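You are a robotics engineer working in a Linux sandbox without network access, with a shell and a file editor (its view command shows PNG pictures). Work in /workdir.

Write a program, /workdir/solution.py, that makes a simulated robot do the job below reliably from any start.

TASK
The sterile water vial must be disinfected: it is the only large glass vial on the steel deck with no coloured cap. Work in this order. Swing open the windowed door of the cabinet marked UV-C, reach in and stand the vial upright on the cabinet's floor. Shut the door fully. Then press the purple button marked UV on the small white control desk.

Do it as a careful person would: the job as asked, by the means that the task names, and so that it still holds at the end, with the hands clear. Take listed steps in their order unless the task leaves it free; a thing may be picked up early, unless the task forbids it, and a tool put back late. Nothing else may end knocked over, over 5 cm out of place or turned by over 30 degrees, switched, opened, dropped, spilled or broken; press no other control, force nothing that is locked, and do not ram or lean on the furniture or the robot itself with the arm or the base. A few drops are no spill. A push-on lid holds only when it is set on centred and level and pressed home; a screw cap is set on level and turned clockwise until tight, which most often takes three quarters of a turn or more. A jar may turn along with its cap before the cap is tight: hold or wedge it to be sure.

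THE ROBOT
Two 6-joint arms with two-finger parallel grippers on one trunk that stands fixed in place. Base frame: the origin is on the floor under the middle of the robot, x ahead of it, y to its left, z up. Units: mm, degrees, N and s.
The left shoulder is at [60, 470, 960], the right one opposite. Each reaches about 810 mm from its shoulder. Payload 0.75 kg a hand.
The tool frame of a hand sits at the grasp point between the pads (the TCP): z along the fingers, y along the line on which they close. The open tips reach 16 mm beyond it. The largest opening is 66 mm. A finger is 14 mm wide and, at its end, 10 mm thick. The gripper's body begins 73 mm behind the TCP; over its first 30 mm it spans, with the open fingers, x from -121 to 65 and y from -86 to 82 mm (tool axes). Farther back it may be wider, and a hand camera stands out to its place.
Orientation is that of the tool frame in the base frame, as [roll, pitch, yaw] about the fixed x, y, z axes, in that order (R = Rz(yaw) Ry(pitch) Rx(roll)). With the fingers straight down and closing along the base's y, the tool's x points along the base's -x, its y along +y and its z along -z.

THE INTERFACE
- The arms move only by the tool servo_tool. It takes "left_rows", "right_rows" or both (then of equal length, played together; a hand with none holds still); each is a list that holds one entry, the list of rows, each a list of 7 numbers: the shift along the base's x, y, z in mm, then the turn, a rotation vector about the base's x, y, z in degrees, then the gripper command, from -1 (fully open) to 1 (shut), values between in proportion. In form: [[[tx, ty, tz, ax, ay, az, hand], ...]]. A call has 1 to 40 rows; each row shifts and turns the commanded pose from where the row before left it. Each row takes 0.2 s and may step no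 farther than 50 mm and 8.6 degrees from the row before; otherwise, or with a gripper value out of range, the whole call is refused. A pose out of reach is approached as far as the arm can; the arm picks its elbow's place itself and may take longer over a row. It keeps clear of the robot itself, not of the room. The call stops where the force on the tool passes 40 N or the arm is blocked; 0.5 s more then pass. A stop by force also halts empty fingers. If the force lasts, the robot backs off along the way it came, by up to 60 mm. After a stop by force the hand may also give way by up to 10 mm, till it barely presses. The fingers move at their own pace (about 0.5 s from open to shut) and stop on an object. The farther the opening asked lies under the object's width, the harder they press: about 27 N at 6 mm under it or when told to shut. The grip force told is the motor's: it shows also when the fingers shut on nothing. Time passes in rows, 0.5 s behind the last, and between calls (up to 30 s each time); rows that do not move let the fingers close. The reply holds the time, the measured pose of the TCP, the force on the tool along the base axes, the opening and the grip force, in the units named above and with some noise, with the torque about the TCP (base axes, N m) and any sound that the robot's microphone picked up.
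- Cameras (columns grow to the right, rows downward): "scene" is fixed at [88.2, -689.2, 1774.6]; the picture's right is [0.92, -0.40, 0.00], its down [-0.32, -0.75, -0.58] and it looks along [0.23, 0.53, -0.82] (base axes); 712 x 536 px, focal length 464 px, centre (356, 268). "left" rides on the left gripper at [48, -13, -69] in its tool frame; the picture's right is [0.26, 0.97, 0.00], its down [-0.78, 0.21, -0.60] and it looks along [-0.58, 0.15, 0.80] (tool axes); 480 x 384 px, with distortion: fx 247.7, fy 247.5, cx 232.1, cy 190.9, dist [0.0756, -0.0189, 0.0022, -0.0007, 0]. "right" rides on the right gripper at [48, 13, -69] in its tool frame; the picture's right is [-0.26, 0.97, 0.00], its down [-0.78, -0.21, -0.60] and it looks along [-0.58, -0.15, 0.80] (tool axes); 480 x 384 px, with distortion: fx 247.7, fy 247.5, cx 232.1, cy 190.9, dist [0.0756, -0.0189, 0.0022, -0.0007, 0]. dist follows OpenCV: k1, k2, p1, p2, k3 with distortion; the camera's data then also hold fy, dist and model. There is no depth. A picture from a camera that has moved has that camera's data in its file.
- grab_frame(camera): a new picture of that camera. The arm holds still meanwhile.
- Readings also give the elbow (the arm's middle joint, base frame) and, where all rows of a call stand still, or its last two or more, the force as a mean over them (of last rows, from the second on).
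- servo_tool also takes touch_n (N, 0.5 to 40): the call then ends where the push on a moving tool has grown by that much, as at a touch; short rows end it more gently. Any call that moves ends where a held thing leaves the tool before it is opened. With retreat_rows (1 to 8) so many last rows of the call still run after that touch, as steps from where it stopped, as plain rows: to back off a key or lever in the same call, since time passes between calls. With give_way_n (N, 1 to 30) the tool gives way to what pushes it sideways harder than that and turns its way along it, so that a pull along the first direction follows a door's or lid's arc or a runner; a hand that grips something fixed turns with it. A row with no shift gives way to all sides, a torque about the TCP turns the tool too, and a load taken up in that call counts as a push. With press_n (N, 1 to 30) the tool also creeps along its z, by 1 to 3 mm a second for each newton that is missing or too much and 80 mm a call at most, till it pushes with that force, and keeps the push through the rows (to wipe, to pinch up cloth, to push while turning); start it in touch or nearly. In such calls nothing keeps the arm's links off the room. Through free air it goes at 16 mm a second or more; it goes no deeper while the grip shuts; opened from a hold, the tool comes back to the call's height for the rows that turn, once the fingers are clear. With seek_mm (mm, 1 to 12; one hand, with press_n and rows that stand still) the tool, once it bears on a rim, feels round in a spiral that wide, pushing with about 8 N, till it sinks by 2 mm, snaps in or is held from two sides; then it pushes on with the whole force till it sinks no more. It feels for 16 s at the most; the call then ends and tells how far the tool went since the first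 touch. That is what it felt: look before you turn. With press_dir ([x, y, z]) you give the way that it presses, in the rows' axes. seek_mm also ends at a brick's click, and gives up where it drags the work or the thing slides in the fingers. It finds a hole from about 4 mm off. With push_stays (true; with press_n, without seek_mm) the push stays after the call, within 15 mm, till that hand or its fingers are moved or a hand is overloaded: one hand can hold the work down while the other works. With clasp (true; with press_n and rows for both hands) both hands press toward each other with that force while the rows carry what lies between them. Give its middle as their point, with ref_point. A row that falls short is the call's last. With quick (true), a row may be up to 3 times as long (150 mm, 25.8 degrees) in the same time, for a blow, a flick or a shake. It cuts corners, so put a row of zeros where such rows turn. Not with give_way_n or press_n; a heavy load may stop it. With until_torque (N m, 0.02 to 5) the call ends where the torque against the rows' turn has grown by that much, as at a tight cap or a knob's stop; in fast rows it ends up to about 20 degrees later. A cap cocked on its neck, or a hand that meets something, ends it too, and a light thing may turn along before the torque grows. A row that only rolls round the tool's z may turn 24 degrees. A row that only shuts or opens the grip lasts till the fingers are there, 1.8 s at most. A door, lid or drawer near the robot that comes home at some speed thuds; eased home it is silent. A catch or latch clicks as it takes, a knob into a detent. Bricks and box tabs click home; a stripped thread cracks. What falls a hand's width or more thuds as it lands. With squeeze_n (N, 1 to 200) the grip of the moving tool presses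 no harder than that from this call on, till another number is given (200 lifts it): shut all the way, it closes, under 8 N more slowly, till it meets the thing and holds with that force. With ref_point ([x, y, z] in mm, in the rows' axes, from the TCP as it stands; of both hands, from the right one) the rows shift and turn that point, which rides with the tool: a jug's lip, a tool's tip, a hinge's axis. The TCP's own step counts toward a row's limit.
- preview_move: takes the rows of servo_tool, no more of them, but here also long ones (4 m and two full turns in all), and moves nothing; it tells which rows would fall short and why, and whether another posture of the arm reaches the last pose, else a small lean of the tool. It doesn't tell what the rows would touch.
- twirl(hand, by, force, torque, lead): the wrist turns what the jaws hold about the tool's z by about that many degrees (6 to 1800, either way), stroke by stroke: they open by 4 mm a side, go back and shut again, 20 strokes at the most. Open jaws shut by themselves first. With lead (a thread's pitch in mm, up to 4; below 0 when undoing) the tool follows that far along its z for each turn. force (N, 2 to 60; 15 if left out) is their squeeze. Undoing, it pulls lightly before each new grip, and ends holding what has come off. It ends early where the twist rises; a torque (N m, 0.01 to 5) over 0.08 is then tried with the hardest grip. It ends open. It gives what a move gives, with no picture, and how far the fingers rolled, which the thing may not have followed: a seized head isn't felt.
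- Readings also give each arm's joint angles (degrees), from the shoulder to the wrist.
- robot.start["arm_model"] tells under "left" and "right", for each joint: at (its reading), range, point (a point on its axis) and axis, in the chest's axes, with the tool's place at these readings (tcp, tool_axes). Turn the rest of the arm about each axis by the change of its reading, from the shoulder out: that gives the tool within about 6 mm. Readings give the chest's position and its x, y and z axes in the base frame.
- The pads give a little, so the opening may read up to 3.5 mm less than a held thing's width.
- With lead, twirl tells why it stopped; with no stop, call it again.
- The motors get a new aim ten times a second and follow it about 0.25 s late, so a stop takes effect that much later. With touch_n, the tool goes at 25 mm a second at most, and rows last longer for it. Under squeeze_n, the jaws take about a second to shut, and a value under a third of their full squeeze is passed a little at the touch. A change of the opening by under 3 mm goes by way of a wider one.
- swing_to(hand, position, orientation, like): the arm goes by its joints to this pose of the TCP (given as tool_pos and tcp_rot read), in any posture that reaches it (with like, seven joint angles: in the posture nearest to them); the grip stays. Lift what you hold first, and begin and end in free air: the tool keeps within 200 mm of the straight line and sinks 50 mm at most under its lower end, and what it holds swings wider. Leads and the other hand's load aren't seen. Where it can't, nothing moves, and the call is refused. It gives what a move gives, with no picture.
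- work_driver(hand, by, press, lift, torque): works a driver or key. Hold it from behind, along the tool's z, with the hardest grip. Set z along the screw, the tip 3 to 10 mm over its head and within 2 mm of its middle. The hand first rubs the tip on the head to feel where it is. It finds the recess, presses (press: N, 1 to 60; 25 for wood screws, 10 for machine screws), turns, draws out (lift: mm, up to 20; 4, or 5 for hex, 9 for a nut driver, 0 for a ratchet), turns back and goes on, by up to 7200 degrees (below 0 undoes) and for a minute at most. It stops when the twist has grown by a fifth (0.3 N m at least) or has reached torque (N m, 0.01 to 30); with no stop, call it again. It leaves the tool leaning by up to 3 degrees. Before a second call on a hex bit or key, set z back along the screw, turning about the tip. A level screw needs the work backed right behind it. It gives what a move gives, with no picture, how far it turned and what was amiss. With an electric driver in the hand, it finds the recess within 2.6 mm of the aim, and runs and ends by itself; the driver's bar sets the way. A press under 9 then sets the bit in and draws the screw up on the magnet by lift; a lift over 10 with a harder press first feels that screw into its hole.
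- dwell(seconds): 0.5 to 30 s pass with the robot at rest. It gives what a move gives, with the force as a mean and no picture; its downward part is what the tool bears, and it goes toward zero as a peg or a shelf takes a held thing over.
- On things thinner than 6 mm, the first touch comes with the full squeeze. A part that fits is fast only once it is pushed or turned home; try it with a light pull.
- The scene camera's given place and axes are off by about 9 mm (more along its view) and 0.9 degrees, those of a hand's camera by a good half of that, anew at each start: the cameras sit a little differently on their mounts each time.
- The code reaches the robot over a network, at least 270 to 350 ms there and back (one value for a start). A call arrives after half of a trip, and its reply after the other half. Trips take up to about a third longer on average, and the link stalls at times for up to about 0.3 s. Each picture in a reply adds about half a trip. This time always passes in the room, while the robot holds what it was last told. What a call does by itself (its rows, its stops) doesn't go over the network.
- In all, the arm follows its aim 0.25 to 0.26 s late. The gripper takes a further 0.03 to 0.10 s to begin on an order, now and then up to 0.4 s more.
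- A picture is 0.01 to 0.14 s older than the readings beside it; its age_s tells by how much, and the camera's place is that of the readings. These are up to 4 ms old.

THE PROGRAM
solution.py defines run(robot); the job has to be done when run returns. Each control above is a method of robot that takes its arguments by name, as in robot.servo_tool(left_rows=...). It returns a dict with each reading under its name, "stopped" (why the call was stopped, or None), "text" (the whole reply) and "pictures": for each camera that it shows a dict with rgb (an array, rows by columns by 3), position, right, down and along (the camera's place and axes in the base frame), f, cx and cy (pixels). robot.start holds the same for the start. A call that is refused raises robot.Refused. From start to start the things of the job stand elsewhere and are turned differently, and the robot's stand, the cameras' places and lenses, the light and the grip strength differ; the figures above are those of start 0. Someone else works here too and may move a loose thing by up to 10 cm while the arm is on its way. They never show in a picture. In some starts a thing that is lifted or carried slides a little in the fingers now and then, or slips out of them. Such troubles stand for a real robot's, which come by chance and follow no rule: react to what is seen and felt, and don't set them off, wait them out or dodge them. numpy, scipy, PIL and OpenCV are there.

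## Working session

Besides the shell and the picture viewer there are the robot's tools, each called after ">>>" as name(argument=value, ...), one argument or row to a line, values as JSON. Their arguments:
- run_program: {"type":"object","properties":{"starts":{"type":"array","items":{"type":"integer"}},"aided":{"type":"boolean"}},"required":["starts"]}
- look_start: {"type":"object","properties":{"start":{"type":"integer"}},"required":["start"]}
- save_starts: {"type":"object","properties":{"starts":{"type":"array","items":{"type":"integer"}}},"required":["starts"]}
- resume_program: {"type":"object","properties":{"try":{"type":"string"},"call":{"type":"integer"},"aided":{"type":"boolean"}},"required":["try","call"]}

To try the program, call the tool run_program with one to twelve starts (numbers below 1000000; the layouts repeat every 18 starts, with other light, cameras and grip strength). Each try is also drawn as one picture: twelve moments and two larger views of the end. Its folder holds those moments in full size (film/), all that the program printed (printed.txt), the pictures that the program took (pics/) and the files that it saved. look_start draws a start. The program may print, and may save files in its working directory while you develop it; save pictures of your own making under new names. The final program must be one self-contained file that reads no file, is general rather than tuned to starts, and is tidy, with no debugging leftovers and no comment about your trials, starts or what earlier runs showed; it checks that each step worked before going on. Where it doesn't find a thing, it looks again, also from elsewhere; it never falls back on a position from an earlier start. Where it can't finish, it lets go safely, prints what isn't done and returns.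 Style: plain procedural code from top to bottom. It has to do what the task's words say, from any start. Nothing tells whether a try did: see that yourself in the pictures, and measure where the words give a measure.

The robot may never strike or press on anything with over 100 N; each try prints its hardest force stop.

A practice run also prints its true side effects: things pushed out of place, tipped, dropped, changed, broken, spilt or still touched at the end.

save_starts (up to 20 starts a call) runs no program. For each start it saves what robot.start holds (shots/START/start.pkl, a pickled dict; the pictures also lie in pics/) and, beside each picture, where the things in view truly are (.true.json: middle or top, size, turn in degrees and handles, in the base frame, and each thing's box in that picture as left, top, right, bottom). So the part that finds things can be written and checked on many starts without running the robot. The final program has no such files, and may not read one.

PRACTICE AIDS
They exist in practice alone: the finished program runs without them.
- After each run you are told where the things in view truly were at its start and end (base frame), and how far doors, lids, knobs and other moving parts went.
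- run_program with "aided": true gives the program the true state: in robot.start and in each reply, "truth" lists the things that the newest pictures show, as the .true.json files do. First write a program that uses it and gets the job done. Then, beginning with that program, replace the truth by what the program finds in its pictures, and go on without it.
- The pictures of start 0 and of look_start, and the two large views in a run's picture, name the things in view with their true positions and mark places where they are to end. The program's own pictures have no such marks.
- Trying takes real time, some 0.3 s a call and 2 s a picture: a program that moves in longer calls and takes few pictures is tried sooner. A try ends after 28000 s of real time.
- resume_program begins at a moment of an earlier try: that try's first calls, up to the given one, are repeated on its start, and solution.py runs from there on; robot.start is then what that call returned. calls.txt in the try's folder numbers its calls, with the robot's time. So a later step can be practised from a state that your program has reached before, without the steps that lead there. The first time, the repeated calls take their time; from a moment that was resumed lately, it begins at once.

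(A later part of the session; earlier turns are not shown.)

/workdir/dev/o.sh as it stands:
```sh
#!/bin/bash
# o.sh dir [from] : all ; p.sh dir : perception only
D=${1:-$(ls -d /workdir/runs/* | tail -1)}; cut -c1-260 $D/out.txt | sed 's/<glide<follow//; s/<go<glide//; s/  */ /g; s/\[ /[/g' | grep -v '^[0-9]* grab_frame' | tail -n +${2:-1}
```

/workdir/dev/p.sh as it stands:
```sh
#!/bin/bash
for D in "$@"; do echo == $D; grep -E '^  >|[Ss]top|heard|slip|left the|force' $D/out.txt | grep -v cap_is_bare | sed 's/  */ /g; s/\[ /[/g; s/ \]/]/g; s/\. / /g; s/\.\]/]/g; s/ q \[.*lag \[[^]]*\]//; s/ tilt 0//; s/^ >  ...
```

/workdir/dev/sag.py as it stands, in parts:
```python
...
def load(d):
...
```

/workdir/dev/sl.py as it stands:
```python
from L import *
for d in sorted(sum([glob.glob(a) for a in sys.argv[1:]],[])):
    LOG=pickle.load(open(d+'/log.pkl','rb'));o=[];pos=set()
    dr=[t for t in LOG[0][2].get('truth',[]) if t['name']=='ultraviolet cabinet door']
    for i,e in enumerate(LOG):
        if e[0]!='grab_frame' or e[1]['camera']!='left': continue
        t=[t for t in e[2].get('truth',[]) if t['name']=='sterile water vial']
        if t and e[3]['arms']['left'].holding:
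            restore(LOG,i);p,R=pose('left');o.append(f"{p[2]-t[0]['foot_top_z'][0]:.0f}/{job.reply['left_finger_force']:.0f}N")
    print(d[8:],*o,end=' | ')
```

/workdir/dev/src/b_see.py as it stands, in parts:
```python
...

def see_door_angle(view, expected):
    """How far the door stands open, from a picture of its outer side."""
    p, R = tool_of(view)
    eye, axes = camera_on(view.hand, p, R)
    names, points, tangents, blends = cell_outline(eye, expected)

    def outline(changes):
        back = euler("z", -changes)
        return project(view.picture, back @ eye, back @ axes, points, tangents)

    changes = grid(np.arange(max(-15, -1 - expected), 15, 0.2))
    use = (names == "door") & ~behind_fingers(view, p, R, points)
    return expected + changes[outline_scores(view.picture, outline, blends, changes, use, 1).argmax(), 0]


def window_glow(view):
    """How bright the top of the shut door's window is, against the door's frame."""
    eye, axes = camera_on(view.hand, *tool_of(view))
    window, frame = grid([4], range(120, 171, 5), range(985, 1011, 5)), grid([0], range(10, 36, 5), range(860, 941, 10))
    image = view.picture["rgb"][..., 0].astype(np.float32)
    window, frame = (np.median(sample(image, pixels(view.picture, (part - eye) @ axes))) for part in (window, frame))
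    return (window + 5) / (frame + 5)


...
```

```bash
cd /workdir; dev/p.sh runs/022_start90004 | sed 's/on_deck/D/g; s/near/N/g; s/in_hand/H/g; s/window_glow/g/g; s/see_door_angle/door/'; cd dev; python sl.py '../runs/022*'; echo; cd ..; grep -h 'mount' runs/022*/out.txt | awk '{print $(NF-1)"/"$NF}' | tr '\n' ' '; echo; grep -h 'press_uv<glide' runs/022*/out.txt | sed 's/  */ /g' | grep -o 'l \[[^]]*\]\|F \[[^]]*\]\|click' | tr '\n' ' '; echo; for d in runs/022*; do grep -c 'press_uv.*click' $d/out.txt; done | tr '\n' ' '; for d in runs/022*; do grep 'vial_near' $d/out.txt | tail -1 | sed 's/  */ /g;s/> vial_near//'; done
```

```text
== runs/022_start90004
mount l [-1.5 -1.8 12.5] 0.96 3;mount r [7.1 -1.9 -5.4] 0.94 5;D [-48.4 525.6] 0.51=[-48 526];D [-46.8 525.6] 0.49=[-48 526];D [-48.8 525.2] 0.51=[-48 526];D [-46 526] 0.5=[-48 526];plan_grasp 0 20;N [-48.1 526.9 782.4] 0.44=[-48 526];N [-48.1 526.9 782.4] 0.44=[-48 526];N [-49.8 526.9 778.8] 0.45=[-48 526];N [-48.2 526.9 778.2] 0.41=[-48 526];H [6 72.4 18.4] 0.35=[-48 527];D [-49.2 525.6] 0.51=[-49 526];D [-48 526.4] 0.52=[-49 526];plan_grasp 0 20;N [-50.1 526.4 782.4] 0.42=[-49 526];N [-51.3 527.3 782.2] 0.45=[-49 526];N [-51.5 526.7 778] 0.42=[-49 526];N [-50.7 526.7 777.8] 0.45=[-49 526];H [7.2 63.1 19.2] 0.4=[-50 529 793];H [9.3 60.7 18.8] 0.53=[-43 222 830];H [9.9 57.7 17.6] 0.53=[26 200 830] tilt 1;N [47.7 192.7 809.6] 0.52=[50 191 810];N [73.4 182.7 811.2] 0.52=[69 184 810];click;door -0.0;g 1.15;click;g 2.49;
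022_start90001 57/33N 55/34N 56/33N | 022_start90002 61/22N 62/21N 61/21N | 022_start90003 58/23N 59/23N 58/23N | 022_start90004 70/0N 60/33N 59/33N 57/32N | 022_start90005 59/33N 57/32N 57/32N | 022_start90006 58/33N 55/33N 56/33N | 022_start90007 61/33N 60/33N 61/33N | 022_start90008 60/32N 58/33N 59/33N | 022_start90009 57/32N 55/32N 55/32N | 022_start90010 56/22N 56/22N 56/22N | 
1.0/3 0.97/3 0.97/3 0.96/3 0.93/1 0.99/1 0.96/3 0.94/5 0.96/3 0.97/3 0.99/3 1.0/3 0.91/1 1.0/1 1.0/3 1.0/3 0.94/1 0.99/1 1.0/3 1.0/5 
l [ 20.2 422.4 843.5] F [-4 3 15] click l [ 19.6 420.2 840.7] F [-3 0 10] click l [ 18.7 422.4 841.8] F [-1 0 17] click l [ 20.3 422.2 841.6] F [ 1 -2 12] click l [ 20.2 420.4 843.7] F [ 1 0 13] click l [ 18.4 421.3 842.7] F [-2 -1 19] click l [ 20.3 420.7 843.1] F [-2 0 17] click click l [ 21.2 420.7 844.1] F [-12 7 11] click l [ 20.5 421.4 844.7] F [-4 4 14] click l [ 18.6 420.3 843.3] F [-4 1 15] click 
1 1 1 1 1 1 1 1 1 1   [ 95.3 165.2 813.6] 0.54 TRUE [ 91. 163. 810.] tilt 0
  [ 91.5 190.4 809.4] 0.54 TRUE [ 88. 191. 810.] tilt 0
  [ 78.4 164.7 805.2] 0.48 TRUE [ 84. 163. 810.] tilt 0
  [ 73.4 182.7 811.2] 0.52 TRUE [ 69. 184. 810.] tilt 0
  [ 80.2 164.1 815.6] 0.45 TRUE [ 85. 163. 810.] tilt 0
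  [ 78.3 163.9 807.4] 0.5 TRUE [ 83. 162. 810.] tilt 0
  [ 81. 165.1 806.6] 0.47 TRUE [ 87. 163. 810.] tilt 0
  [ 85.4 162.9 810.4] 0.49 TRUE [ 86. 163. 810.] tilt 0
  [ 86.6 189. 811.8] 0.48 TRUE [ 82. 190. 810.] tilt 0
  [ 85.9 163.3 810.6] 0.54 TRUE [ 88. 164. 810.] tilt 0
```

```bash
cd /workdir; dev/o.sh runs/022_start90004 | sed 's/stand_vial_inside<//; s/ q \[.*lag \[[^]]*\]//' | awk '/take_vial<set_jaws/{f=1} f{print; n++} n>22{exit}' | cut -c1-250; python - <<'E'
import pickle
L=pickle.load(open('/workdir/runs/022_start90004/log.pkl','rb'))
i=[i for i,e in enumerate(L) if e[3] and 'check_grip' in e[3]['tag']][0]
print(L[i-1][2]['text'][:200],'...',L[i-1][2]['text'][-300:])
E
```

```text
59 109 take_vial<set_jaws l [-51.9 525.3 837.5] [-0.1 19.9 -0.4] F [-5 6 7] w 47.4 33.2 
60 111 take_vial<go l [-52.9 528.2 850.7] [-0.1 20. -0.2] F [4 -7 -11] w 49.2 0.0 
 > vial_in_hand [6. 72.4 18.4] 0.35 TRUE [-48. 527. 780.] tilt 0
62 114 carry_in<set_down l [-52.9 529.6 860.7] [0.3 19.9 0.3] F [6 -7 -14] w 47.4 32.7 
63 115 carry_in<set_down l [-52.9 527.6 856.9] [-0.1 20. -0.2] F [-5 7 6] w 47.4 32.6 
64 116 carry_in<set_down l [-51.8 526. 854.4] [-0.1 20.1 -0.2] F [-6 6 7] w 47.4 32.7 
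65 118 carry_in<set_down l [-52.1 527. 851. ] [-0.1 19.9 -0.3] F [3 -3 6] w 47.4 32.7 
66 119 carry_in<set_down l [-51.7 526.8 850.9] [-0.3 19.2 -0.2] F [1 -1 10] w 47.4 32.9 
67 121 carry_in<set_down l [-50.7 526.1 850.7] [-0.2 18.7 -0.2] F [-6 7 14] w 47.4 32.7 
68 122 carry_in<set_down l [-52.5 527.3 851.2] [-0.3 19.7 -0.2] F [5 -7 -12] w 47.4 33.0 
69 125 carry_in<set_down l [-52.4 527.2 851.3] [-0.3 19.7 -0.2] F [-1 2 2] w 65.7 0.1 
70 128 take_vial<find_vial l [-58.6 522.3 956.3] [-0.5 19.3 -0.8] F [0 1 -9] w 65.7 0.1 
71 131 take_vial<find_vial l [-151. 440.8 1049.3] [-0.1 10.3 -0.1] F [2 1 -9] w 65.7 0.0 
72 135 take_vial<find_vial l [-200.6 437.6 1083.9] [2.1 80.7 0.4] F [-1 0 -8] w 65.7 0.1 
73 136 take_vial<find_vial l [-199.3 439. 1090.2] [-14.4 89.8 -0. ] F [-10 11 -8] w 65.7 0.1 
 > vial_on_deck [-49.2 525.6 780. ] 0.51 TRUE [-49. 526. 780.] tilt 0
75 140 take_vial<find_vial l [-140.9 527.9 994.5] [2. 85.3 0.2] F [11 -10 2] w 65.7 0.1 
 > vial_on_deck [-48. 526.4 780. ] 0.52 TRUE [-49. 526. 780.] tilt 0
 > cap_is_bare 1.0
77 143 take_vial<rest_left l [-198.3 437.4 1091. ] [-1. 79.9 -0.3] F [-8 12 -8] w 65.7 0.1 
78 148 take_vial<rest_left l [-148.8 438.9 1055.9] [-0.5 10.2 -1.4] F [2 -2 5] w 65.7 0.1 
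79 150 take_vial<go l [-170.2 398.3 1011.3] [-10.4 45.2 -0.3] F [-6 10 -1] w 65.7 0.1 
 cal left True moved [-0.4 -0.1 -0.1] [0. 0. -0.] cell [489.8 -288.2 -2.3 -0.1] err [0.1 0.5 -0.5 0.3 0.5 -0.8 0.3 0.2 0. 0.6 -1.3 -1.9] mq 0.96
clock: 111.0
left_tool_pos: [438.8, 243.1, 851.3]
left_tcp_rot: [-177.8, 70.7, -177.6]
left_force: [4.1, -7.4, -11.2]
left_moment: [-0.02, -0.26, 0.05]
left_grip_width: 49.2
left_finger_force: 0.0
lef ... ght_finger_force: 33.1
right_joint angles: [-2.0, 6.9, 0.0, 151.6, -99.9, -86.0, 19.4]
right_elbow: [154.9, -475.8, 1252.3]
left joints allow a turn about the tool's z of: [150.0, -190.0]
chest position: [-0.2, 0.1, 960.0]
chest axes: [[1.0, 0.0, 0.0002], [0.0, 1.0, -0.0001], [-0.0002, 0.0001, 1.0]]
```

```bash
cd /workdir; ls; ls dev dev/src; wc -l dev/src/*.py; cat dev/mk.sh; cat dev/src/a_arm.py
```

```text
__pycache__
dev
pics
runs
shots
solution.py
start0
dev:
L.py
ba.py
base0.py
cal.pkl
cal2.pkl
cams.pkl
e1.py
e2.py
e3.py
e4.py
e5.py
e6.py
e7.py
e8.py
e9.py
fing1.py
fing2.py
fing3.py
fr.py
fr2.py
geo1.py
geo2.py
jo.py
kin.py
kin0.py
loc1.py
loc2.py
m1.py
m2.py
m3.py
m4.py
m5.py
mk.sh
mk0.sh
mont.py
o.sh
ov.py
p.sh
rd.py
sag.py
sag2.py
sag3.py
sl.py
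src
src_017
t1.py
t2.py
t3.py
u1.py
u2.py
u3.py
u4.py
util.py
v0.py
v1.py
v2.py
v3.py
v4.py
v5.py
v6.py
v7.py
v8.py
v9.py
vdata.py
vis0.py
vis1.py
w1.py

dev/src:
a_arm.py
b_see.py
bb_vial.py
c_plan.py
d_job.py
  250 dev/src/a_arm.py
  382 dev/src/b_see.py
  146 dev/src/bb_vial.py
  144 dev/src/c_plan.py
  360 dev/src/d_job.py
 1282 total
#!/bin/bash
# mk.sh [test.py] : solution + overlay (+ test main)
cd /workdir/dev; cat src/*.py ov.py $1 > ../solution.py; python -m py_compile ../solution.py
"""Disinfect the sterile water vial: open the UV-C cabinet, stand the vial inside, shut the door, press UV.

The right hand works the door; the left hand carries the vial and presses the button. Poses are given in the
cell's frame: its origin lies on the floor under the door's hinge, x points into the cabinet, y to the left and
z up. Where the cell stands, and how each arm's readings differ from its true pose, is measured with the hand
cameras. Units: mm, degrees, N.
"""
from types import SimpleNamespace

import cv2
import numpy as np
from scipy.optimize import least_squares
from scipy.spatial.transform import Rotation

SIDE = {"left": 1, "right": -1}
UP = np.array([0, 0, 1.0])
WIDE = 66.0
JOINT_RANGE = np.array([[-170, 170], [-100, 68.5], [14, 174], [-168, 168], [-98, 118], [-168, 168]])
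JOINT_FRICTION = np.array([0.15, 0.95, 0.55, 0.23, 0.28, 0.25])
NO_LAG = np.zeros(3), np.eye(3)

job = SimpleNamespace()


class Trouble(Exception):
    """A step cannot be finished."""


# ---------------------------------------------------------------- geometry of the arms

def euler(axes, angles):
    return Rotation.from_euler(axes, angles, degrees=True).as_matrix()


def turn(vector):
    return Rotation.from_rotvec(vector, degrees=True).as_matrix()


def turn_vector(matrix):
    return Rotation.from_matrix(matrix).as_rotvec(degrees=True)


def facing(yaw, pitch):
    """Tool orientation with the jaws level, heading along yaw and dipping by pitch (90: fingers down)."""
    return euler("ZY", [yaw, 90 + pitch])


def shoulder(hand):
    return np.array([60.0, 470.0 * SIDE[hand], 960.0])


def forward(hand, q):
    """Tool pose in the base frame for six joint angles."""
    sign = -SIDE[hand]
    upper = euler("ZY", [sign * q[0], q[1]])
    fore = upper @ euler("y", q[2])
    tool = fore @ euler("ZYZ", [sign * q[3], q[4], sign * q[5]])
    return shoulder(hand) + upper @ [59.55, 0, 300] + 300 * fore[:, 2] + 200 * tool[:, 2], tool


def inverse(hand, p, R, bend):
    """Joint angles for a tool pose in the base frame; bend is the sign of the wrist's bend."""
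    sign = -SIDE[hand]
    wrist = p - 200 * R[:, 2] - shoulder(hand)
    upper = np.hypot(59.55, 300)
    span = min(np.linalg.norm(wrist), upper + 299.99)
    heading = np.degrees(np.arctan2(wrist[1], wrist[0]))
    lean = np.degrees(np.arctan2(np.hypot(wrist[0], wrist[1]), wrist[2]))
    lift = lean - np.degrees(np.arccos((upper**2 + span**2 - 300**2) / (2 * upper * span)) + np.arctan2(59.55, 300))
    fore = lean + np.degrees(np.arccos((300**2 + span**2 - upper**2) / (600 * span)))
    m = euler("ZY", [heading, fore]).T @ R
    roll = np.degrees(np.arctan2(bend * m[1, 2], bend * m[0, 2]))
    pitch = bend * np.degrees(np.arccos(np.clip(m[2, 2], -1, 1)))
    spin = np.degrees(np.arctan2(bend * m[2, 1], -bend * m[2, 0]))
    return np.array([sign * heading, lift, fore - lift, sign * roll, pitch, sign * spin])


def true_pose(hand, q, cell, error):
    """Where the tool really is in the cell, given the joint readings and the arm's errors."""
    p, R = forward(hand, q + error[:6])
    back = euler("z", -cell[3])
    return back @ (p + R @ error[9:] - cell[:3]), back @ R @ turn(error[6:9])


def joints_for(hand, p, R):
    """The joint readings at which the tool really has this pose in the cell."""
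    arm = job.arms[hand]
    forth = euler("z", job.cell[3])
    R = forth @ R @ turn(arm.error[6:9]).T
    return inverse(hand, forth @ p + job.cell[:3] - R @ arm.error[9:], R, arm.bend) - arm.error[:6]


def within_range(q):
    return bool(np.all((q > JOINT_RANGE[:, 0]) & (q < JOINT_RANGE[:, 1])))


def read_pose(hand):
    return np.array(job.reply[hand + "_tool_pos"]), euler("xyz", job.reply[hand + "_tcp_rot"])


def read_joints(hand):
    return inverse(hand, *read_pose(hand), job.arms[hand].bend)


def pose(hand):
    return true_pose(hand, read_joints(hand), job.cell, job.arms[hand].error)


def opening(hand):
    return job.reply[hand + "_grip_width"]


def has_lost_hold(hand):
    return job.arms[hand].holding and opening(hand) < 0.6 * job.arms[hand].holding


# ---------------------------------------------------------------- moving

def row_between(start, end, width):
    return [*(end[0] - start[0]).tolist(), *turn_vector(end[1] @ start[1].T).tolist(), 1 - 2 * width / WIDE]


def command_for(hand, q, drag, lag):
    """The pose to ask for so that the joints come to q. They sag under the arm's weight, they trail in the
    direction of their last motion (drag), and what is left beyond that is the tool's lag."""
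    p, R = forward(hand, q)
    reach = np.hypot(*(p - 90 * R[:, 2] - shoulder(hand))[:2]) / 300
    sag = np.array([0, 0.75 * reach, 0.46 * (reach - np.sin(np.radians(q[1] + 11))), 0, 0, 0])
    p, R = forward(hand, q - sag + JOINT_FRICTION * drag)
    return p + lag[0], lag[1] @ R


def start_afresh(hand):
    arm = job.arms[hand]
    arm.drag, arm.lag = np.zeros(6), NO_LAG
    arm.command = command_for(hand, read_joints(hand), arm.drag, arm.lag)


def rows_along(hand, path):
    """The rows that lead the joints along a path, and the command and the drag at its end."""
    arm = job.arms[hand]
    rows, command, drag = [], arm.command, arm.drag
    for before, q in zip([read_joints(hand), *path], path):
        drag = np.clip(drag + (q - before) / 0.15, -1, 1)
        last, command = command, command_for(hand, q, drag, arm.lag)
        rows.append(row_between(last, command, arm.width))
    return rows, command, drag


def follow(hand, path, learn=True):
    """Lead the joints along a path, one row a point. The tool's lag is measured anew unless learn is off,
    as it should be in contact. Returns why the motion was stopped, or None."""
    arm = job.arms[hand]
    rows, arm.command, arm.drag = rows_along(hand, path)
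    for first in range(0, len(rows), 40):
        job.reply = job.robot.servo_tool(**{hand + "_rows": [rows[first:first + 40]]})
        job.clicks += "heard: click" in job.reply["text"]
        if job.reply["stopped"] or "out of reach" in job.reply["text"]:
            start_afresh(hand)
            return job.reply["stopped"] or "out of reach"
    if learn:
        p, R = command_for(hand, read_joints(hand), arm.drag, NO_LAG)
        arm.lag = np.clip(arm.command[0] - p, -15, 15), arm.command[1] @ R.T
    return None


def in_reach(hand, path):
    """Whether the robot expects to get along a path of joint readings without meeting itself."""
    return "fall short" not in job.robot.preview_move(**{hand + "_rows": [rows_along(hand, path)[0]]})["text"]


def between(start, end, step):
    """Poses along the straight way from one pose to another."""
    shift, twist = end[0] - start[0], turn_vector(end[1] @ start[1].T)
    count = int(np.ceil(max(np.linalg.norm(shift) / step, np.linalg.norm(twist) / min(5, step / 4), 1e-3)))
    return [(start[0] + f * shift, turn(f * twist) @ start[1]) for f in np.arange(1, count + 1) / count]


def joint_path(hand, here, stations, step):
    """Joint readings along straight lines through poses in the cell; None if the joints cannot follow them."""
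    path = [joints_for(hand, *here)]
    for p, R in stations:
        there = np.array(p, float), R
        for point in between(here, there, step):
            q = joints_for(hand, *point)
            jump = abs(q - path[-1]).max()
            if jump > 45 or not within_range(q):
                return None
            path += list(np.linspace(path[-1], q, int(jump / 10) + 2)[1:])
        here = there
    return path[1:]


def glide(hand, stations, step=22, learn=True):
    """Move on straight lines through poses in the cell. Returns why the motion was stopped, or None."""
    path = joint_path(hand, pose(hand), stations, step)
    if path is None:
        raise Trouble(f"the {hand} arm cannot reach where it has to go")
    return follow(hand, path + path[-1:], learn)


def go(hand, p, R, within=None, step=22, via=()):
    """Move to a pose through free air and, if a tolerance is given, correct until it is met."""
    stations, stops = [*via, (p, R)], 0
    for _ in range(8):
        stopped = glide(hand, stations, step)
        if stopped and (stops or len(stations) > 1 or has_lost_hold(hand)):
            raise Trouble(f"the {hand} arm was stopped on its way: {stopped}")
        if stopped:
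            stops, step = 1, step / 3
        elif within is None or np.linalg.norm(pose(hand)[0] - p) < within:
            return
        stations = stations[-1:]
    if np.linalg.norm(pose(hand)[0] - p) > 10:
        raise Trouble(f"the {hand} hand did not come to its place")


def sweep(hand, p, R):
    """Turn the joints evenly to a pose; this also gets past the shoulder, where no straight line leads."""
    start, end = read_joints(hand), joints_for(hand, np.array(p, float), R)
    path = list(np.linspace(start, end, int(np.linalg.norm(end - start) / 4) + 2)[1:])
    if not within_range(end) or follow(hand, path + path[-1:]):
        raise Trouble(f"the {hand} arm did not get through to its next pose")


def swing(hand, p, R, bend):
    """Go by the joints to a pose in the cell, with the wrist bent the given way."""
    arm = job.arms[hand]
    arm.bend = bend
    q = joints_for(hand, np.array(p, float), R)
    p, R = command_for(hand, q, 0, NO_LAG)
    angles = Rotation.from_matrix(R).as_euler("xyz", degrees=True)
    job.reply = job.robot.swing_to(hand=hand, position=p.tolist(), orientation=angles.tolist(),
                                   like=np.insert(q, 2, 0).tolist())
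    arm.bend = 1 if job.reply[hand + "_joint angles"][5] > 0 else -1
    arm.command, arm.drag, arm.lag = (p, R), np.zeros(6), NO_LAG
    if job.reply["stopped"] or arm.bend != bend:
        start_afresh(hand)
        raise Trouble(f"the {hand} arm did not reach its posture")


def set_jaws(hand, width):
    """Open or shut the jaws where the hand is, and return the opening reached."""
    job.arms[hand].width = width
    rows = [[0, 0, 0, 0, 0, 0, 1 - 2 * width / WIDE]] * 4
    job.reply = job.robot.servo_tool(**{hand + "_rows": [rows]})
    job.arms[hand].holding = opening(hand) if opening(hand) > width + 5 else 0
    return opening(hand)
```

```bash
cd /workdir; cat dev/src/d_job.py
```

```text
# ---------------------------------------------------------------- the cell and the door

LOOKOUT = np.array([-200.0, 440, 1090]), facing(0, 80)
LEVEL_REST = np.array([-150.0, 440, 1050]), facing(0, 10)
RIGHT_REST = np.array([-220.0, 100, 1030]), facing(30, 30)
DOOR_WIDE = 80.0
DOOR_SWEEP = 335.0


def find_cell():
    """Find the desk by its buttons, then take the measure of the cell with the left hand's camera."""
    know_camera("left")
    know_camera("right")
    view = make_view("left", job.robot.start["pictures"]["left"])
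    lookouts = [(300, 300, 1120), (300, 100, 1120), (300, 500, 1120), (250, 250, 1180)]
    while (button := spot_uv_button(view)) is None:
        if not lookouts:
            raise Trouble("the control desk was not found")
        go("left", lookouts.pop(0), facing(0, 85))
        view = look("left")
    job.cell[:2] = (button - UV_BUTTON)[:2]
    calibrate(view)
    seen = 0
    for p, yaw, pitch in (((-200, 420, 1090), 0, 80), ((-200, 330, 1040), -20, 50), ((-160, 250, 1000), -15, 45)):
        go("left", p, facing(yaw, pitch))
        seen += calibrate(look("left"))
    if seen < 2:
        raise Trouble("the cabinet was not recognised")
    go("left", *LOOKOUT)


def face_door():
    """Bring the right hand before the door and take the measure of that arm."""
    go("right", in_cell((310, -400, 1100)), facing(15, 90))
    swing("right", in_cell((330, -200, 1100)), facing(45, 1), -1)
    seen = 0
    for p, yaw, pitch in (((-200, 150, 1050), 25, 35), ((-170, 210, 980), 20, 30), ((-200, 190, 1020), 20, 40)):
        go("right", p, facing(yaw, pitch))
        seen += calibrate(look("right"))
    if seen < 2:
        raise Trouble("the right hand's camera did not find the door")
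    go("right", *RIGHT_REST)


def at_handle(angle, back=4):
    """The right hand's pose at the handle of the door when that stands at the given angle."""
    R = facing(angle + 20, 10)
    return euler("z", angle) @ HANDLE - back * R[:, 2], R


def hand_angle():
    """The angle of the door whose handle lies in the right hand."""
    p, R = pose("right")
    x, y, _ = p + 4 * R[:, 2]
    return np.degrees(np.arctan2(HANDLE[0], HANDLE[1]) - np.arctan2(x, y))


def take_handle(angle):
    for attempt in range(3):
        set_jaws("right", 44)
        go("right", *at_handle(angle, 60), within=4)
        if attempt or angle:
            angle = max(0, see_door_angle(look("right"), angle))
        go("right", *at_handle(angle, 25), within=3, step=12)
        go("right", *at_handle(angle), within=2.5, step=8)
        if 5 < set_jaws("right", 0) < 14:
            job.arms["right"].lag = NO_LAG
            return
    raise Trouble("the door's handle could not be gripped")


def leave_handle():
    angle = hand_angle()
    set_jaws("right", 44)
    go("right", *at_handle(angle, 70), step=12)
    set_jaws("right", WIDE)


def swing_door(goal, step):
    """Lead the door along its arc; where that is stopped, go on more slowly, with a new grip if need be."""
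    for _ in range(3):
        angles = np.linspace(hand_angle(), goal, int(abs(goal - hand_angle()) / 3) + 2)[1:]
        stopped = glide("right", [at_handle(angle) for angle in angles], step, learn=False)
        if has_lost_hold("right"):
            take_handle(hand_angle())
        elif not stopped or abs(hand_angle() - goal) < 1:
            return
        step /= 2
    raise Trouble("the door does not move freely")


def open_door():
    take_handle(0)
    job.door_open = True
    swing_door(5, 8)
    swing_door(DOOR_WIDE, 20)
    if hand_angle() < DOOR_WIDE - 8:
        raise Trouble("the door did not open far enough")


def shut_door():
    """Ease the door home, let go of it, and see that it stays there."""
    swing_door(5, 20)
    for overshoot in (0, 0.5, 1):
        swing_door(-overshoot, 5)
        leave_handle()
        go("right", *RIGHT_REST)
        go("left", (-170, 400, 1040), facing(-25, 60))
        view = look("left")
        calibrate(view, None)
        angle = see_door_angle(view, 0)
        go("left", *LOOKOUT)
        if angle < 1:
            job.door_open = False
            return
        take_handle(angle)
    raise Trouble("the door does not stay shut")


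# ---------------------------------------------------------------- the vial

def rest_left(bend):
    """Bring the left hand, which is clear of the vial, to rest with its fingers down (1) or level (-1)."""
    arm = job.arms["left"]
    if arm.bend > 0:
        go("left", *LOOKOUT)
    else:
        p, R = pose("left")
        if p[2] < 930:
            go("left", [min(p[0], -60), p[1], 950], R, step=15)
        sweep("left", *LEVEL_REST)
    if arm.bend != bend:
        swing("left", *(LOOKOUT if bend > 0 else LEVEL_REST), bend)


def find_vial():
    """Look for the vial from above, then from close by. Returns where its foot stands."""
    rest_left(1)
    for x, y, pitch in ((-200, 440, 90), (-170, 600, 90), (-230, 290, 90), (-260, 470, 100), (-170, 720, 90),
                        (-260, 620, 100), (-200, 360, 70)):
        go("left", (x, y, 1090), facing(0, pitch))
        foot, score = vial_on_deck(look("left"))
        if score > 0.33:
            go("left", (min(foot[0] - 15, -140), max(foot[1], 240), 995), facing(0, 85))
            view = look("left")
            foot, score = vial_on_deck(view)
            if score > 0.45 and cap_is_bare(view, foot):
                return foot
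    raise Trouble("no vial without a coloured cap was seen standing on the deck")


def confirm_vial(foot, reach, wary):
    """Look from the side whether the vial still stands at foot. Returns its place, set right mainly across
    the line of sight, or None. Unless wary, only a clear sight of it elsewhere counts against the place."""
    seen, score = vial_near(look("left"), foot, reach)
    ahead = heading(pose("left")[1])
    if np.linalg.norm(seen - foot) < 18 and score > 0.28:
        return foot + (seen - foot) * [1, 1, 0] - 0.7 * ahead * ((seen - foot) @ ahead)
    return None if wary or score > 0.4 else foot


def close_in(foot, margin, wary):
    """Bring the jaws round the vial, looking at it at each stage. False if it is no longer there."""
    yaw, pitch = plan_grasp(foot, margin)
    R = facing(yaw, pitch)
    sweep("left", *plan_hover(foot, yaw, pitch))
    foot = confirm_vial(foot, 60, wary)
    for short in (STAND_OFF, 35, 0):
        if foot is not None:
            go("left", holding(foot, R, short), R, within=2.5, step=12 if short > 50 else 8)
            foot = confirm_vial(foot, 30, wary)
    job.grip = np.array([GRIP_LEAD, pose("left")[0][2] - DECK_Z, pitch])
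    return foot is not None


def take_vial():
    """Find the vial, grip it from the side and lift it off the deck."""
    before = np.zeros(3)
    for _ in range(5):
        foot = find_vial()
        rest_left(-1)
        go("left", (-170, 400, 1010), facing(-10, 45))
        calibrate(look("left"), None)
        go("left", (-170, 400, 1010), facing(-10, 20))
        if close_in(foot, 8, wary=np.linalg.norm(foot - before) > 8):
            if abs(set_jaws("left", 0) - 2 * VIAL_RADIUS) < 5:
                p, R = pose("left")
                return go("left", p + 15 * UP, R, step=6)
            set_jaws("left", WIDE)
        before = foot
    raise Trouble("the vial could not be gripped")


def check_grip():
    """See whether the vial has slid in the jaws. True if the grip is still a sound one."""
    if has_lost_hold("left"):
        raise Trouble("the vial slipped out of the fingers")
    grip, score = vial_in_hand(look("left"))
    change = grip - job.grip
    if score > 0.33:
        job.grip += change * [abs(change[0]) > 6, change[1] > 2, abs(change[2]) > 7]
    lead, height, pitch = job.grip
    return -10 < lead < 17 and height < 71 and 10 < pitch < 40


def set_down(p, yaw, floor):
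    """Lower the vial onto the floor below p until that bears it, and open the jaws."""
    _, height, pitch = job.grip
    p, R = np.r_[p[:2], floor + height], facing(yaw, pitch)
    go("left", p + 9 * UP, R, within=3, step=8)
    for sink in range(-4, 29, 4):
        stopped = follow("left", [joints_for("left", p - sink * UP, R)] * 3, learn=False)
        above = pose("left")[0][2] - p[2]
        if stopped or above + sink > (7 if above < 4 else 18):
            break
    follow("left", [joints_for("left", p + (above - 3) * UP, R)] * 3, learn=False)
    set_jaws("left", WIDE)


def move_vial_aside():
    """Take the vial out of the door's way."""
    take_vial()
    p, R = pose("left")
    aside = np.array([min(p[0], -90), 450, p[2]])
    go("left", aside, R, step=15, via=[(aside * [1, 0, 1] + p * [0, 1, 0], R)])
    check_grip()
    set_down(aside, yaw_of(R), DECK_Z)


def carry_in():
    """Carry the vial over the sill and set it down in the cabinet. If it has slid too far in the jaws
    before that, it is set back on the deck."""
    if check_grip():
        p, R = pose("left")
        via, before = way_to_door(np.r_[p[:2], DECK_Z + 15 + job.grip[1]], R, job.grip[2])
        go("left", *before, step=18, via=[via])
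        goal, R = plan_reach(*job.grip[1:])
        go("left", doorway(goal, R) + 15 * UP, R, within=3, step=12)
        if check_grip():
            goal, R = plan_reach(*job.grip[1:])
            go("left", doorway(goal, R) + 15 * UP, R, within=3, step=8)
            go("left", goal + 12 * UP - 25 * heading(R), R, within=3, step=10)
            check_grip()
            return set_down(goal, yaw_of(R), FLOOR_Z)
        go("left", doorway(goal, R) + [-50, 30, 15], R, step=12)
    p, R = pose("left")
    set_down(p, yaw_of(R), DECK_Z)


def draw_back(lead):
    """Draw the hand back from the vial, which should stand in the cabinet this far ahead of it, and look.
    Returns where the vial stands, or None."""
    p, R = pose("left")
    R = facing(yaw_of(R), 20)
    go("left", p - 55 * heading(R) + 3 * UP, R, step=8)
    set_jaws("left", WIDE)
    for back, reach in ((55, 15), (75, 15), (65, 48)):
        go("left", np.r_[(p - back * heading(R))[:2], FLOOR_Z + back + 10], R, step=8)
        foot, score = vial_near(look("left"), np.r_[(p + lead * heading(R))[:2], FLOOR_Z], reach)
        if score > 0.35:
            return foot
    return None


def push_deeper(foot):
    """Slide the standing vial away from the sill with the fingertips, low down so that it does not tip."""
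    goal, R = plan_reach(29, 20)
    goal = goal + R[:, 1] * ((foot - goal) @ R[:, 1])
    while joints_for("left", goal, R)[1] > 68:
        goal = goal - heading(R)
    set_jaws("left", 22)
    go("left", foot + 29 * UP - 55 * heading(R), R, within=3, step=8)
    go("left", goal, R, step=5)


def stand_vial_inside():
    for _ in range(4):
        try:
            take_vial()
            carry_in()
        except Trouble:
            if not has_lost_hold("left"):
                raise
            set_jaws("left", WIDE)
        if pose("left")[0][0] < -20:
            continue
        foot = draw_back(job.grip[0])
        if foot is not None and foot[0] < 70:
            push_deeper(foot)
            foot = draw_back(35)
        p, R = pose("left")
        go("left", (-130, 330, 980), facing(-5, 20), via=[(doorway(p, R) + 20 * UP, R)])
        if foot is not None and foot[0] > 45:
            return rest_left(1)
    raise Trouble("the vial kept slipping in the fingers")


# ---------------------------------------------------------------- the button

def press_uv():
    """Press the purple button with the shut fingertips until it clicks, and see that the lamps come on."""
    dark = window_glow(look("right"))
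    R = facing(0, 65)
    touch = UV_BUTTON + 2 * UP - R @ [9, 0, 16]
    for _ in range(3):
        go("left", touch + [-70, 0, 110], R)
        calibrate(look("left"))
        set_jaws("left", 0)
        go("left", touch + 35 * UP, R, within=3)
        go("left", touch + 10 * UP, R, within=2.5, step=6)
        clicks = job.clicks
        for depth in (10, 16, 22):
            if glide("left", [(touch - depth * UP, R)], 3, learn=False) or job.clicks > clicks:
                break
        go("left", touch + 35 * UP, R, step=10)
        set_jaws("left", WIDE)
        go("left", *LOOKOUT)
        if window_glow(look("right")) > 1.4 * dark:
            return
    raise Trouble("the lamps did not come on")


# ---------------------------------------------------------------- the job

def let_go():
    """Set down the vial if it is held, open both hands and draw them back."""
    for hand in SIDE:
        try:
            p, R = pose(hand)
            if hand == "right" and job.arms[hand].holding:
                leave_handle()
            elif job.arms[hand].holding and not has_lost_hold(hand):
                set_down(p, yaw_of(R), FLOOR_Z if p[0] > 15 else DECK_Z)
            set_jaws(hand, WIDE)
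            if hand == "left" and p[2] < 930:
                go(hand, p - 60 * heading(R) + 25 * UP, R, step=10)
        except (Trouble, job.robot.Refused) as trouble:
            print(f"The {hand} hand could not be drawn back: {trouble}")


def clear_doorway():
    for _ in range(3):
        if np.hypot(*find_vial()[:2]) > DOOR_SWEEP:
            return rest_left(1)
        move_vial_aside()
    raise Trouble("the vial stands in the door's way")


def run(robot):
    begin(robot)
    steps = [("find the cabinet", find_cell), ("find its door", face_door), ("find the vial", clear_doorway),
             ("open the door", open_door), ("stand the vial inside", stand_vial_inside),
             ("shut the door", shut_door), ("press the UV button", press_uv)]
    for done, (_, step) in enumerate(steps):
        try:
            step()
        except (Trouble, robot.Refused) as trouble:
            print(f"Stopped: {trouble}. Not done: {', '.join(name for name, _ in steps[done:])}.")
            return let_go()
    print("The vial stands in the cabinet, the door is shut and the UV lamps are on.")
```

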